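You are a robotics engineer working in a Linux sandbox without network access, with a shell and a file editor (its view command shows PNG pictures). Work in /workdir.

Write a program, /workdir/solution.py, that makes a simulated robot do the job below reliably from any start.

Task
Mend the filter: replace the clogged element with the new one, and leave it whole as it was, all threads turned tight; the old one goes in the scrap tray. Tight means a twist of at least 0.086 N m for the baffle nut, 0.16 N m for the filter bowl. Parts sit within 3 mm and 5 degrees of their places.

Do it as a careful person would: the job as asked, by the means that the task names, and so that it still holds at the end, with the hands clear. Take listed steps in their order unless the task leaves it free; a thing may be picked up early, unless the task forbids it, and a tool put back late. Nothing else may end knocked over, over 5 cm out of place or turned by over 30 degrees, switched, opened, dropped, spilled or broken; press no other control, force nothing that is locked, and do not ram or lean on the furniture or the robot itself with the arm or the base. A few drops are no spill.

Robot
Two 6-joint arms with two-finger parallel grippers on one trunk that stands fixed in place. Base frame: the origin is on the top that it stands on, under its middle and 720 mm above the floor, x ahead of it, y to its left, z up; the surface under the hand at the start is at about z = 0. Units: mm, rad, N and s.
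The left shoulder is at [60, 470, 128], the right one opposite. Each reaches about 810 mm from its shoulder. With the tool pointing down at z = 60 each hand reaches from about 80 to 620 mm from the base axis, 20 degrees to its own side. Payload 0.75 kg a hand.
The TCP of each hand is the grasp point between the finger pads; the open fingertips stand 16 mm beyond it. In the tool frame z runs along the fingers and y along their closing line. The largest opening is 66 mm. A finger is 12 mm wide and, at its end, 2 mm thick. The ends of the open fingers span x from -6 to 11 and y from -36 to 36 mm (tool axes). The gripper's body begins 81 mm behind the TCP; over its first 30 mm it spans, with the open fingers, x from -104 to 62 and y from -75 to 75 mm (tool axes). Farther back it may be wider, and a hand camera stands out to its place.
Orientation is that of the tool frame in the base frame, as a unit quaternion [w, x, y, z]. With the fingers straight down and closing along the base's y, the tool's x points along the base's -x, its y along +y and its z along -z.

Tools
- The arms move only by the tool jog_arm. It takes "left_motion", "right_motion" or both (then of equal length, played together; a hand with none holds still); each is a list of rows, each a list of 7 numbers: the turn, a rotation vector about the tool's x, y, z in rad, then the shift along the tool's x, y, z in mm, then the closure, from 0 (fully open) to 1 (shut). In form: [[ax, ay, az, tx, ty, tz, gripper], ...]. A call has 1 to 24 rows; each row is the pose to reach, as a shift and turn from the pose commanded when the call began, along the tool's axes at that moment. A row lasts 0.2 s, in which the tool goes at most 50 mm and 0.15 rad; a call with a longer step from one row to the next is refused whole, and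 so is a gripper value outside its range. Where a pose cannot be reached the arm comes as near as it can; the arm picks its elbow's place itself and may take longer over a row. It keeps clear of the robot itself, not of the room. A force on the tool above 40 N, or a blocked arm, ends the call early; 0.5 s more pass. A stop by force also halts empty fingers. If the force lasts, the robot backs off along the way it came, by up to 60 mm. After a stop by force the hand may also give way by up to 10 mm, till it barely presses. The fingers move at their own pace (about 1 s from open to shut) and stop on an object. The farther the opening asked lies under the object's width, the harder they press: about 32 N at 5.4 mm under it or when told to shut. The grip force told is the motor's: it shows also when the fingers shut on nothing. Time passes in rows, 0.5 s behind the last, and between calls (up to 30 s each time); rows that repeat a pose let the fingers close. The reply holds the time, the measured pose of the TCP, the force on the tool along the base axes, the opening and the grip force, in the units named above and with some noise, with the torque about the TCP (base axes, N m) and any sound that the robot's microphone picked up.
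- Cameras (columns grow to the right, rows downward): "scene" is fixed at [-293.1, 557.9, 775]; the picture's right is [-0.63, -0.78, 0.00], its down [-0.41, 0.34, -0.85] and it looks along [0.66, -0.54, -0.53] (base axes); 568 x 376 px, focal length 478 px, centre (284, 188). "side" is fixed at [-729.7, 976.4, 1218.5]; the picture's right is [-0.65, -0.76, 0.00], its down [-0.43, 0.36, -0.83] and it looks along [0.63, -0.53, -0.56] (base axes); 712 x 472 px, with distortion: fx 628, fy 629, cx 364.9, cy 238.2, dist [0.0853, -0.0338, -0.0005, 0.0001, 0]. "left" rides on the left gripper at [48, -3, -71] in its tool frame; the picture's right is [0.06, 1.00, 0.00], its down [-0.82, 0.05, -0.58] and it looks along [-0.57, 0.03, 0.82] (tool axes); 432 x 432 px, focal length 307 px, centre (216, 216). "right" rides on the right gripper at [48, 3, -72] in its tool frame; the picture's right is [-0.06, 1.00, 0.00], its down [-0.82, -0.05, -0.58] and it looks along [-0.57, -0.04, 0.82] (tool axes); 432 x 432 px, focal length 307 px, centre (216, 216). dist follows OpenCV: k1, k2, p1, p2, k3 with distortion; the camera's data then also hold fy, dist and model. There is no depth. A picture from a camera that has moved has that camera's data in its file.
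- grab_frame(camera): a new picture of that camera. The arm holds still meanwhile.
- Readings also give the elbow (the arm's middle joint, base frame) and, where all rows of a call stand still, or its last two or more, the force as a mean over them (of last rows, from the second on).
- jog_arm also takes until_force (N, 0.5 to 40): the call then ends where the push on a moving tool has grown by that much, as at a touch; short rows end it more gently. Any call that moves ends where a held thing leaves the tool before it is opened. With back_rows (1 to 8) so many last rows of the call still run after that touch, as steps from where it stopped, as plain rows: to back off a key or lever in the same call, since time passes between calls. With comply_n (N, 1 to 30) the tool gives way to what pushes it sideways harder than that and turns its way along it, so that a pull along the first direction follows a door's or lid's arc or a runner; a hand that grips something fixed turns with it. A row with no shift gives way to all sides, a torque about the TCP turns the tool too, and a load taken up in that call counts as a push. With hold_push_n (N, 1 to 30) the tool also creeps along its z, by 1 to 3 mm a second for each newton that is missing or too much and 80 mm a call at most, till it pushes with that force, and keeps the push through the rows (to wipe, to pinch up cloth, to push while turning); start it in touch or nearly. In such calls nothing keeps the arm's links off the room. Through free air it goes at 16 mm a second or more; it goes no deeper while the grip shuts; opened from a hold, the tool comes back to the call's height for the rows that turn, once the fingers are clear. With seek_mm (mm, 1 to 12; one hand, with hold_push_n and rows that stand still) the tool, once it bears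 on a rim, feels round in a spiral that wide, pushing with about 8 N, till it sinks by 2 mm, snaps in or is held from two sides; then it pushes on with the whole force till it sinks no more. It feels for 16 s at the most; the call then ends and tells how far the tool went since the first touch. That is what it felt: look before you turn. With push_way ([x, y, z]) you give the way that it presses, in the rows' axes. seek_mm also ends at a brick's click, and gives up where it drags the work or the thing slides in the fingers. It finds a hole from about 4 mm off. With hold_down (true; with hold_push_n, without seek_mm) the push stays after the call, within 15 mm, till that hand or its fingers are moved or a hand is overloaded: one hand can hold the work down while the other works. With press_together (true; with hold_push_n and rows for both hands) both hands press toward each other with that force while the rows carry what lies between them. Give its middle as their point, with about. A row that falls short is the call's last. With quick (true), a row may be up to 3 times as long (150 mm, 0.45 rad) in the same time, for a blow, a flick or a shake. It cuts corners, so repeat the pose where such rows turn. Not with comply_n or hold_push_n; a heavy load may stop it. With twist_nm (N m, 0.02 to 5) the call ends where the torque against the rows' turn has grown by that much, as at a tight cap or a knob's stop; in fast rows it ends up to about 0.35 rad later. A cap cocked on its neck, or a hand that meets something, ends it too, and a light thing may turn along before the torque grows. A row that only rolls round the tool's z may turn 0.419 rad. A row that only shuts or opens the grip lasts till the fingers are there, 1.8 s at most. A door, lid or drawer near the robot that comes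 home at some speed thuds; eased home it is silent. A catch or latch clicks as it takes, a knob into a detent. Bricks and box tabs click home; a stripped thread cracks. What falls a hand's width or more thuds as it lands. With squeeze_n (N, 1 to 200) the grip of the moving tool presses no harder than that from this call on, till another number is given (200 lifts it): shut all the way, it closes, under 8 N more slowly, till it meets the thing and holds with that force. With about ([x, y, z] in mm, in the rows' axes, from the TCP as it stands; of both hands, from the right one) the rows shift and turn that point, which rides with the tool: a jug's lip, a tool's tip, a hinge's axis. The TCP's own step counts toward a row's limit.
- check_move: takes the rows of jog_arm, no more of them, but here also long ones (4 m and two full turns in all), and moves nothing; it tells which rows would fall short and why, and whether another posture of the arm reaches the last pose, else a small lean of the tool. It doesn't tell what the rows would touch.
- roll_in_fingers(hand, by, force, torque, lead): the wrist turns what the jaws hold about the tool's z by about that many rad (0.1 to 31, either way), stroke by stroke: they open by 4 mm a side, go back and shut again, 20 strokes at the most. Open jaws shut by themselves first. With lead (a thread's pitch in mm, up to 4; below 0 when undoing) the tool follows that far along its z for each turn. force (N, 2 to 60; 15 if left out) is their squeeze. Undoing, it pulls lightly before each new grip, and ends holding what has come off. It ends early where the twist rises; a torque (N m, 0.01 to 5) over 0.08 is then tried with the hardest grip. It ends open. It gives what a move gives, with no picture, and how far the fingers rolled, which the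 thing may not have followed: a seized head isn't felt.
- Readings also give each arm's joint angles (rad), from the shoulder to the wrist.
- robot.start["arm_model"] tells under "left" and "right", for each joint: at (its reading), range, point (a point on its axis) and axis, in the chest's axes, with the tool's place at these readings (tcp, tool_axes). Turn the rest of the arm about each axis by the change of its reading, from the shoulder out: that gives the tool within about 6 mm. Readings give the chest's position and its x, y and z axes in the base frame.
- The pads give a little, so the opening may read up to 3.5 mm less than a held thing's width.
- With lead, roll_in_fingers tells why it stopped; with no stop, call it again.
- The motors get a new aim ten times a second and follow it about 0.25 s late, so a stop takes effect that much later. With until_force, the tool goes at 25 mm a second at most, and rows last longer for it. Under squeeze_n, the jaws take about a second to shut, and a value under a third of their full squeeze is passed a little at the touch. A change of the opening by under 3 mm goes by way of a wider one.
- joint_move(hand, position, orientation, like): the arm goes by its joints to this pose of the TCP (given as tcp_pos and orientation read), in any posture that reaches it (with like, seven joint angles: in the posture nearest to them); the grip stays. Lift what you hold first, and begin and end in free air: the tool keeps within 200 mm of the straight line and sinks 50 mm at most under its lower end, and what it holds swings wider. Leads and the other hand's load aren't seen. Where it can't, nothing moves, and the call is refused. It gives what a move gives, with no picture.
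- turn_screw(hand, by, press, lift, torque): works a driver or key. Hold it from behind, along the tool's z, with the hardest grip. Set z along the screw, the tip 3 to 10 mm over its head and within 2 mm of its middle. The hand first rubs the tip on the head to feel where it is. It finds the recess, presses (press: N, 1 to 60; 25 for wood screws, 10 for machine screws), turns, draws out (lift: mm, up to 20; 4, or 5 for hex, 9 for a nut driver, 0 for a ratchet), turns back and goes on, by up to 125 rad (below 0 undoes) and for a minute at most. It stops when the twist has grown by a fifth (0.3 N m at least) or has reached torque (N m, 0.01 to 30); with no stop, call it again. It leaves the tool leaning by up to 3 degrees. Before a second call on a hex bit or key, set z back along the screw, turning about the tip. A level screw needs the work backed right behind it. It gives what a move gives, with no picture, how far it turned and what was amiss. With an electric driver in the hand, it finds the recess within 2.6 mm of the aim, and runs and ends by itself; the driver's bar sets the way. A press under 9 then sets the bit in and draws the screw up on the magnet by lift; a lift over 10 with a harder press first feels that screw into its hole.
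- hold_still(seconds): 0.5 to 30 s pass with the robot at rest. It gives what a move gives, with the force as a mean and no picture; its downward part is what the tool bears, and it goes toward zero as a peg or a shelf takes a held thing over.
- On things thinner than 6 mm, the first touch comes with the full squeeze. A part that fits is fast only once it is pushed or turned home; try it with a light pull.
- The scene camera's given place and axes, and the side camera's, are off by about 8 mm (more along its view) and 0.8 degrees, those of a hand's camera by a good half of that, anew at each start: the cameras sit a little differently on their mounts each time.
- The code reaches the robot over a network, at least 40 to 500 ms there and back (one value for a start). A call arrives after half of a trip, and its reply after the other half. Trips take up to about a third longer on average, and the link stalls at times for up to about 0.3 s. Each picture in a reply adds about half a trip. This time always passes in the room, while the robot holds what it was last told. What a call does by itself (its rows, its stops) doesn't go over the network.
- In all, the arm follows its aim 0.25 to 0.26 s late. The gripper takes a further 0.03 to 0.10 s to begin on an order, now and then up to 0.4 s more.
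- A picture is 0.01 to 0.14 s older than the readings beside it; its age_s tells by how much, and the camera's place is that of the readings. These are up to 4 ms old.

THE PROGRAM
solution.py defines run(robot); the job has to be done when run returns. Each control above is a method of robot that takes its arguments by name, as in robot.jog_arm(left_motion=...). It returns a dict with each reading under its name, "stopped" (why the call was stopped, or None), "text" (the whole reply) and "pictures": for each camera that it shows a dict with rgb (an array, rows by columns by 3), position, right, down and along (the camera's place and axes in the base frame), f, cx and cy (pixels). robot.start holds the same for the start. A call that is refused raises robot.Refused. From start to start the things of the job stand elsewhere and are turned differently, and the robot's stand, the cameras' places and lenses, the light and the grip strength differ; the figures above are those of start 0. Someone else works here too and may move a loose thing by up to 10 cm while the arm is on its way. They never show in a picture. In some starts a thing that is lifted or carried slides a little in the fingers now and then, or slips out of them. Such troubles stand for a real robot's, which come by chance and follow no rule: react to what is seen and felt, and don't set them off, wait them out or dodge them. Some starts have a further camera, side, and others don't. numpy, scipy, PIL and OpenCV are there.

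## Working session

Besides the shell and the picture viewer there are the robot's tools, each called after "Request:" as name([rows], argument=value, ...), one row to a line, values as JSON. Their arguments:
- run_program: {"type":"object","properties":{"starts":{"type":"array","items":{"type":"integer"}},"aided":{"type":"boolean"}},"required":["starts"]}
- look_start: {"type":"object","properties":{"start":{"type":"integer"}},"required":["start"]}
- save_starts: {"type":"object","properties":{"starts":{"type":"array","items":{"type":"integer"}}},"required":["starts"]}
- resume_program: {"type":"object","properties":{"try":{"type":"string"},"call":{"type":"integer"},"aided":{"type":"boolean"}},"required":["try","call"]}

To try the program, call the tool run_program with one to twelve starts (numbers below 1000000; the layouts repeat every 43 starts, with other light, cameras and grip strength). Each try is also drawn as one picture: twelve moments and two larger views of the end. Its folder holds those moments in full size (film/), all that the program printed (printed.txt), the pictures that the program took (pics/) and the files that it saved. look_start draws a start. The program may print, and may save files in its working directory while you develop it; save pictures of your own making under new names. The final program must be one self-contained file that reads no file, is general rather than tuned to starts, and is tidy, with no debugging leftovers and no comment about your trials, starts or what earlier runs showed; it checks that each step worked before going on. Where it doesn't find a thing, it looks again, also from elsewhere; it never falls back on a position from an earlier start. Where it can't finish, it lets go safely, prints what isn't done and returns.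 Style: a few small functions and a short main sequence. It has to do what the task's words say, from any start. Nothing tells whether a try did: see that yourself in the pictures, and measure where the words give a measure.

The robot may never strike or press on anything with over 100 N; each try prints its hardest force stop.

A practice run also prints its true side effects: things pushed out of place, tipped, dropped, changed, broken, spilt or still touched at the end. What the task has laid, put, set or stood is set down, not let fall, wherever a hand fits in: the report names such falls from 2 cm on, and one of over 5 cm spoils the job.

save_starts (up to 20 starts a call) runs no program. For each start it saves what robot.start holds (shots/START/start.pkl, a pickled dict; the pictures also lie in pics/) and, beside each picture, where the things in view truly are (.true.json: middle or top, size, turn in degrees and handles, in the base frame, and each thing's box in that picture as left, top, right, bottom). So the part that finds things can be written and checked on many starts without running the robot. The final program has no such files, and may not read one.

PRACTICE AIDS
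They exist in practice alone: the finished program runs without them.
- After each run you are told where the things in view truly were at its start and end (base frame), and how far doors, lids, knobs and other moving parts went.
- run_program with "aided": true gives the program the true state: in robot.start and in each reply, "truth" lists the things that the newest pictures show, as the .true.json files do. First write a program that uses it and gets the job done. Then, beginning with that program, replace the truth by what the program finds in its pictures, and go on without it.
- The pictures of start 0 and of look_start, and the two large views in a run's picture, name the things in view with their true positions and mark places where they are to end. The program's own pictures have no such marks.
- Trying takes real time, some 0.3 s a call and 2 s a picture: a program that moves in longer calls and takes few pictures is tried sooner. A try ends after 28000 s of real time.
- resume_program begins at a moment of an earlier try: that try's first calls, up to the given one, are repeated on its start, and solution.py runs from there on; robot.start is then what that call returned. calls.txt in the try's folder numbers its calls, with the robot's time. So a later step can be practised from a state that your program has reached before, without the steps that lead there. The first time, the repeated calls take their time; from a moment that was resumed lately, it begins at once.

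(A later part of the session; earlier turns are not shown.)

View /workdir/v/slip73421.png

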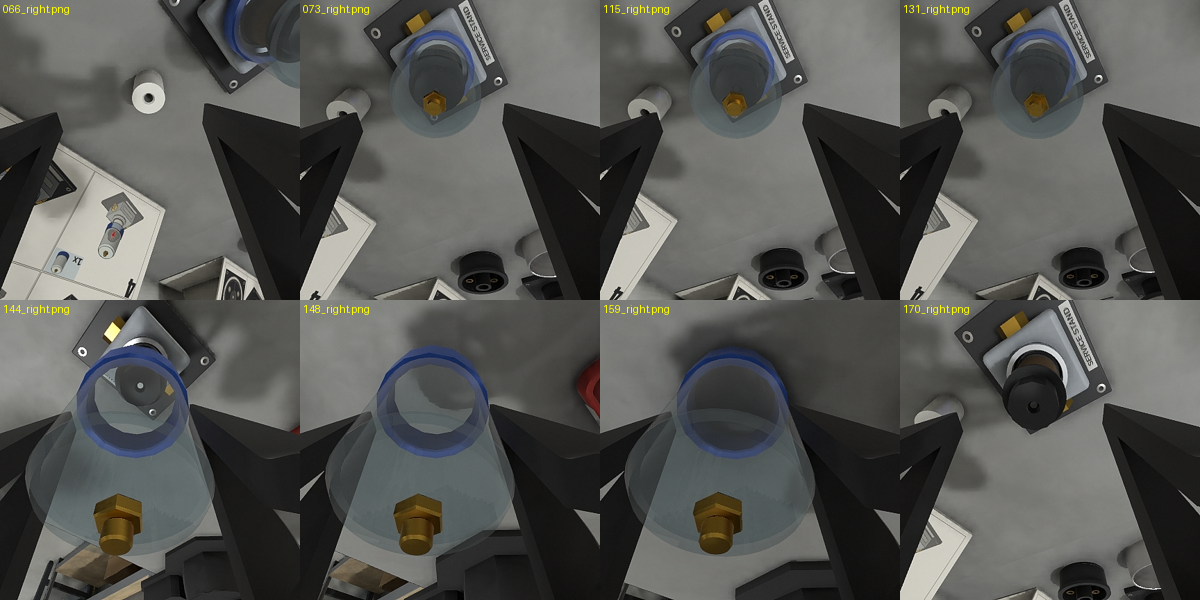

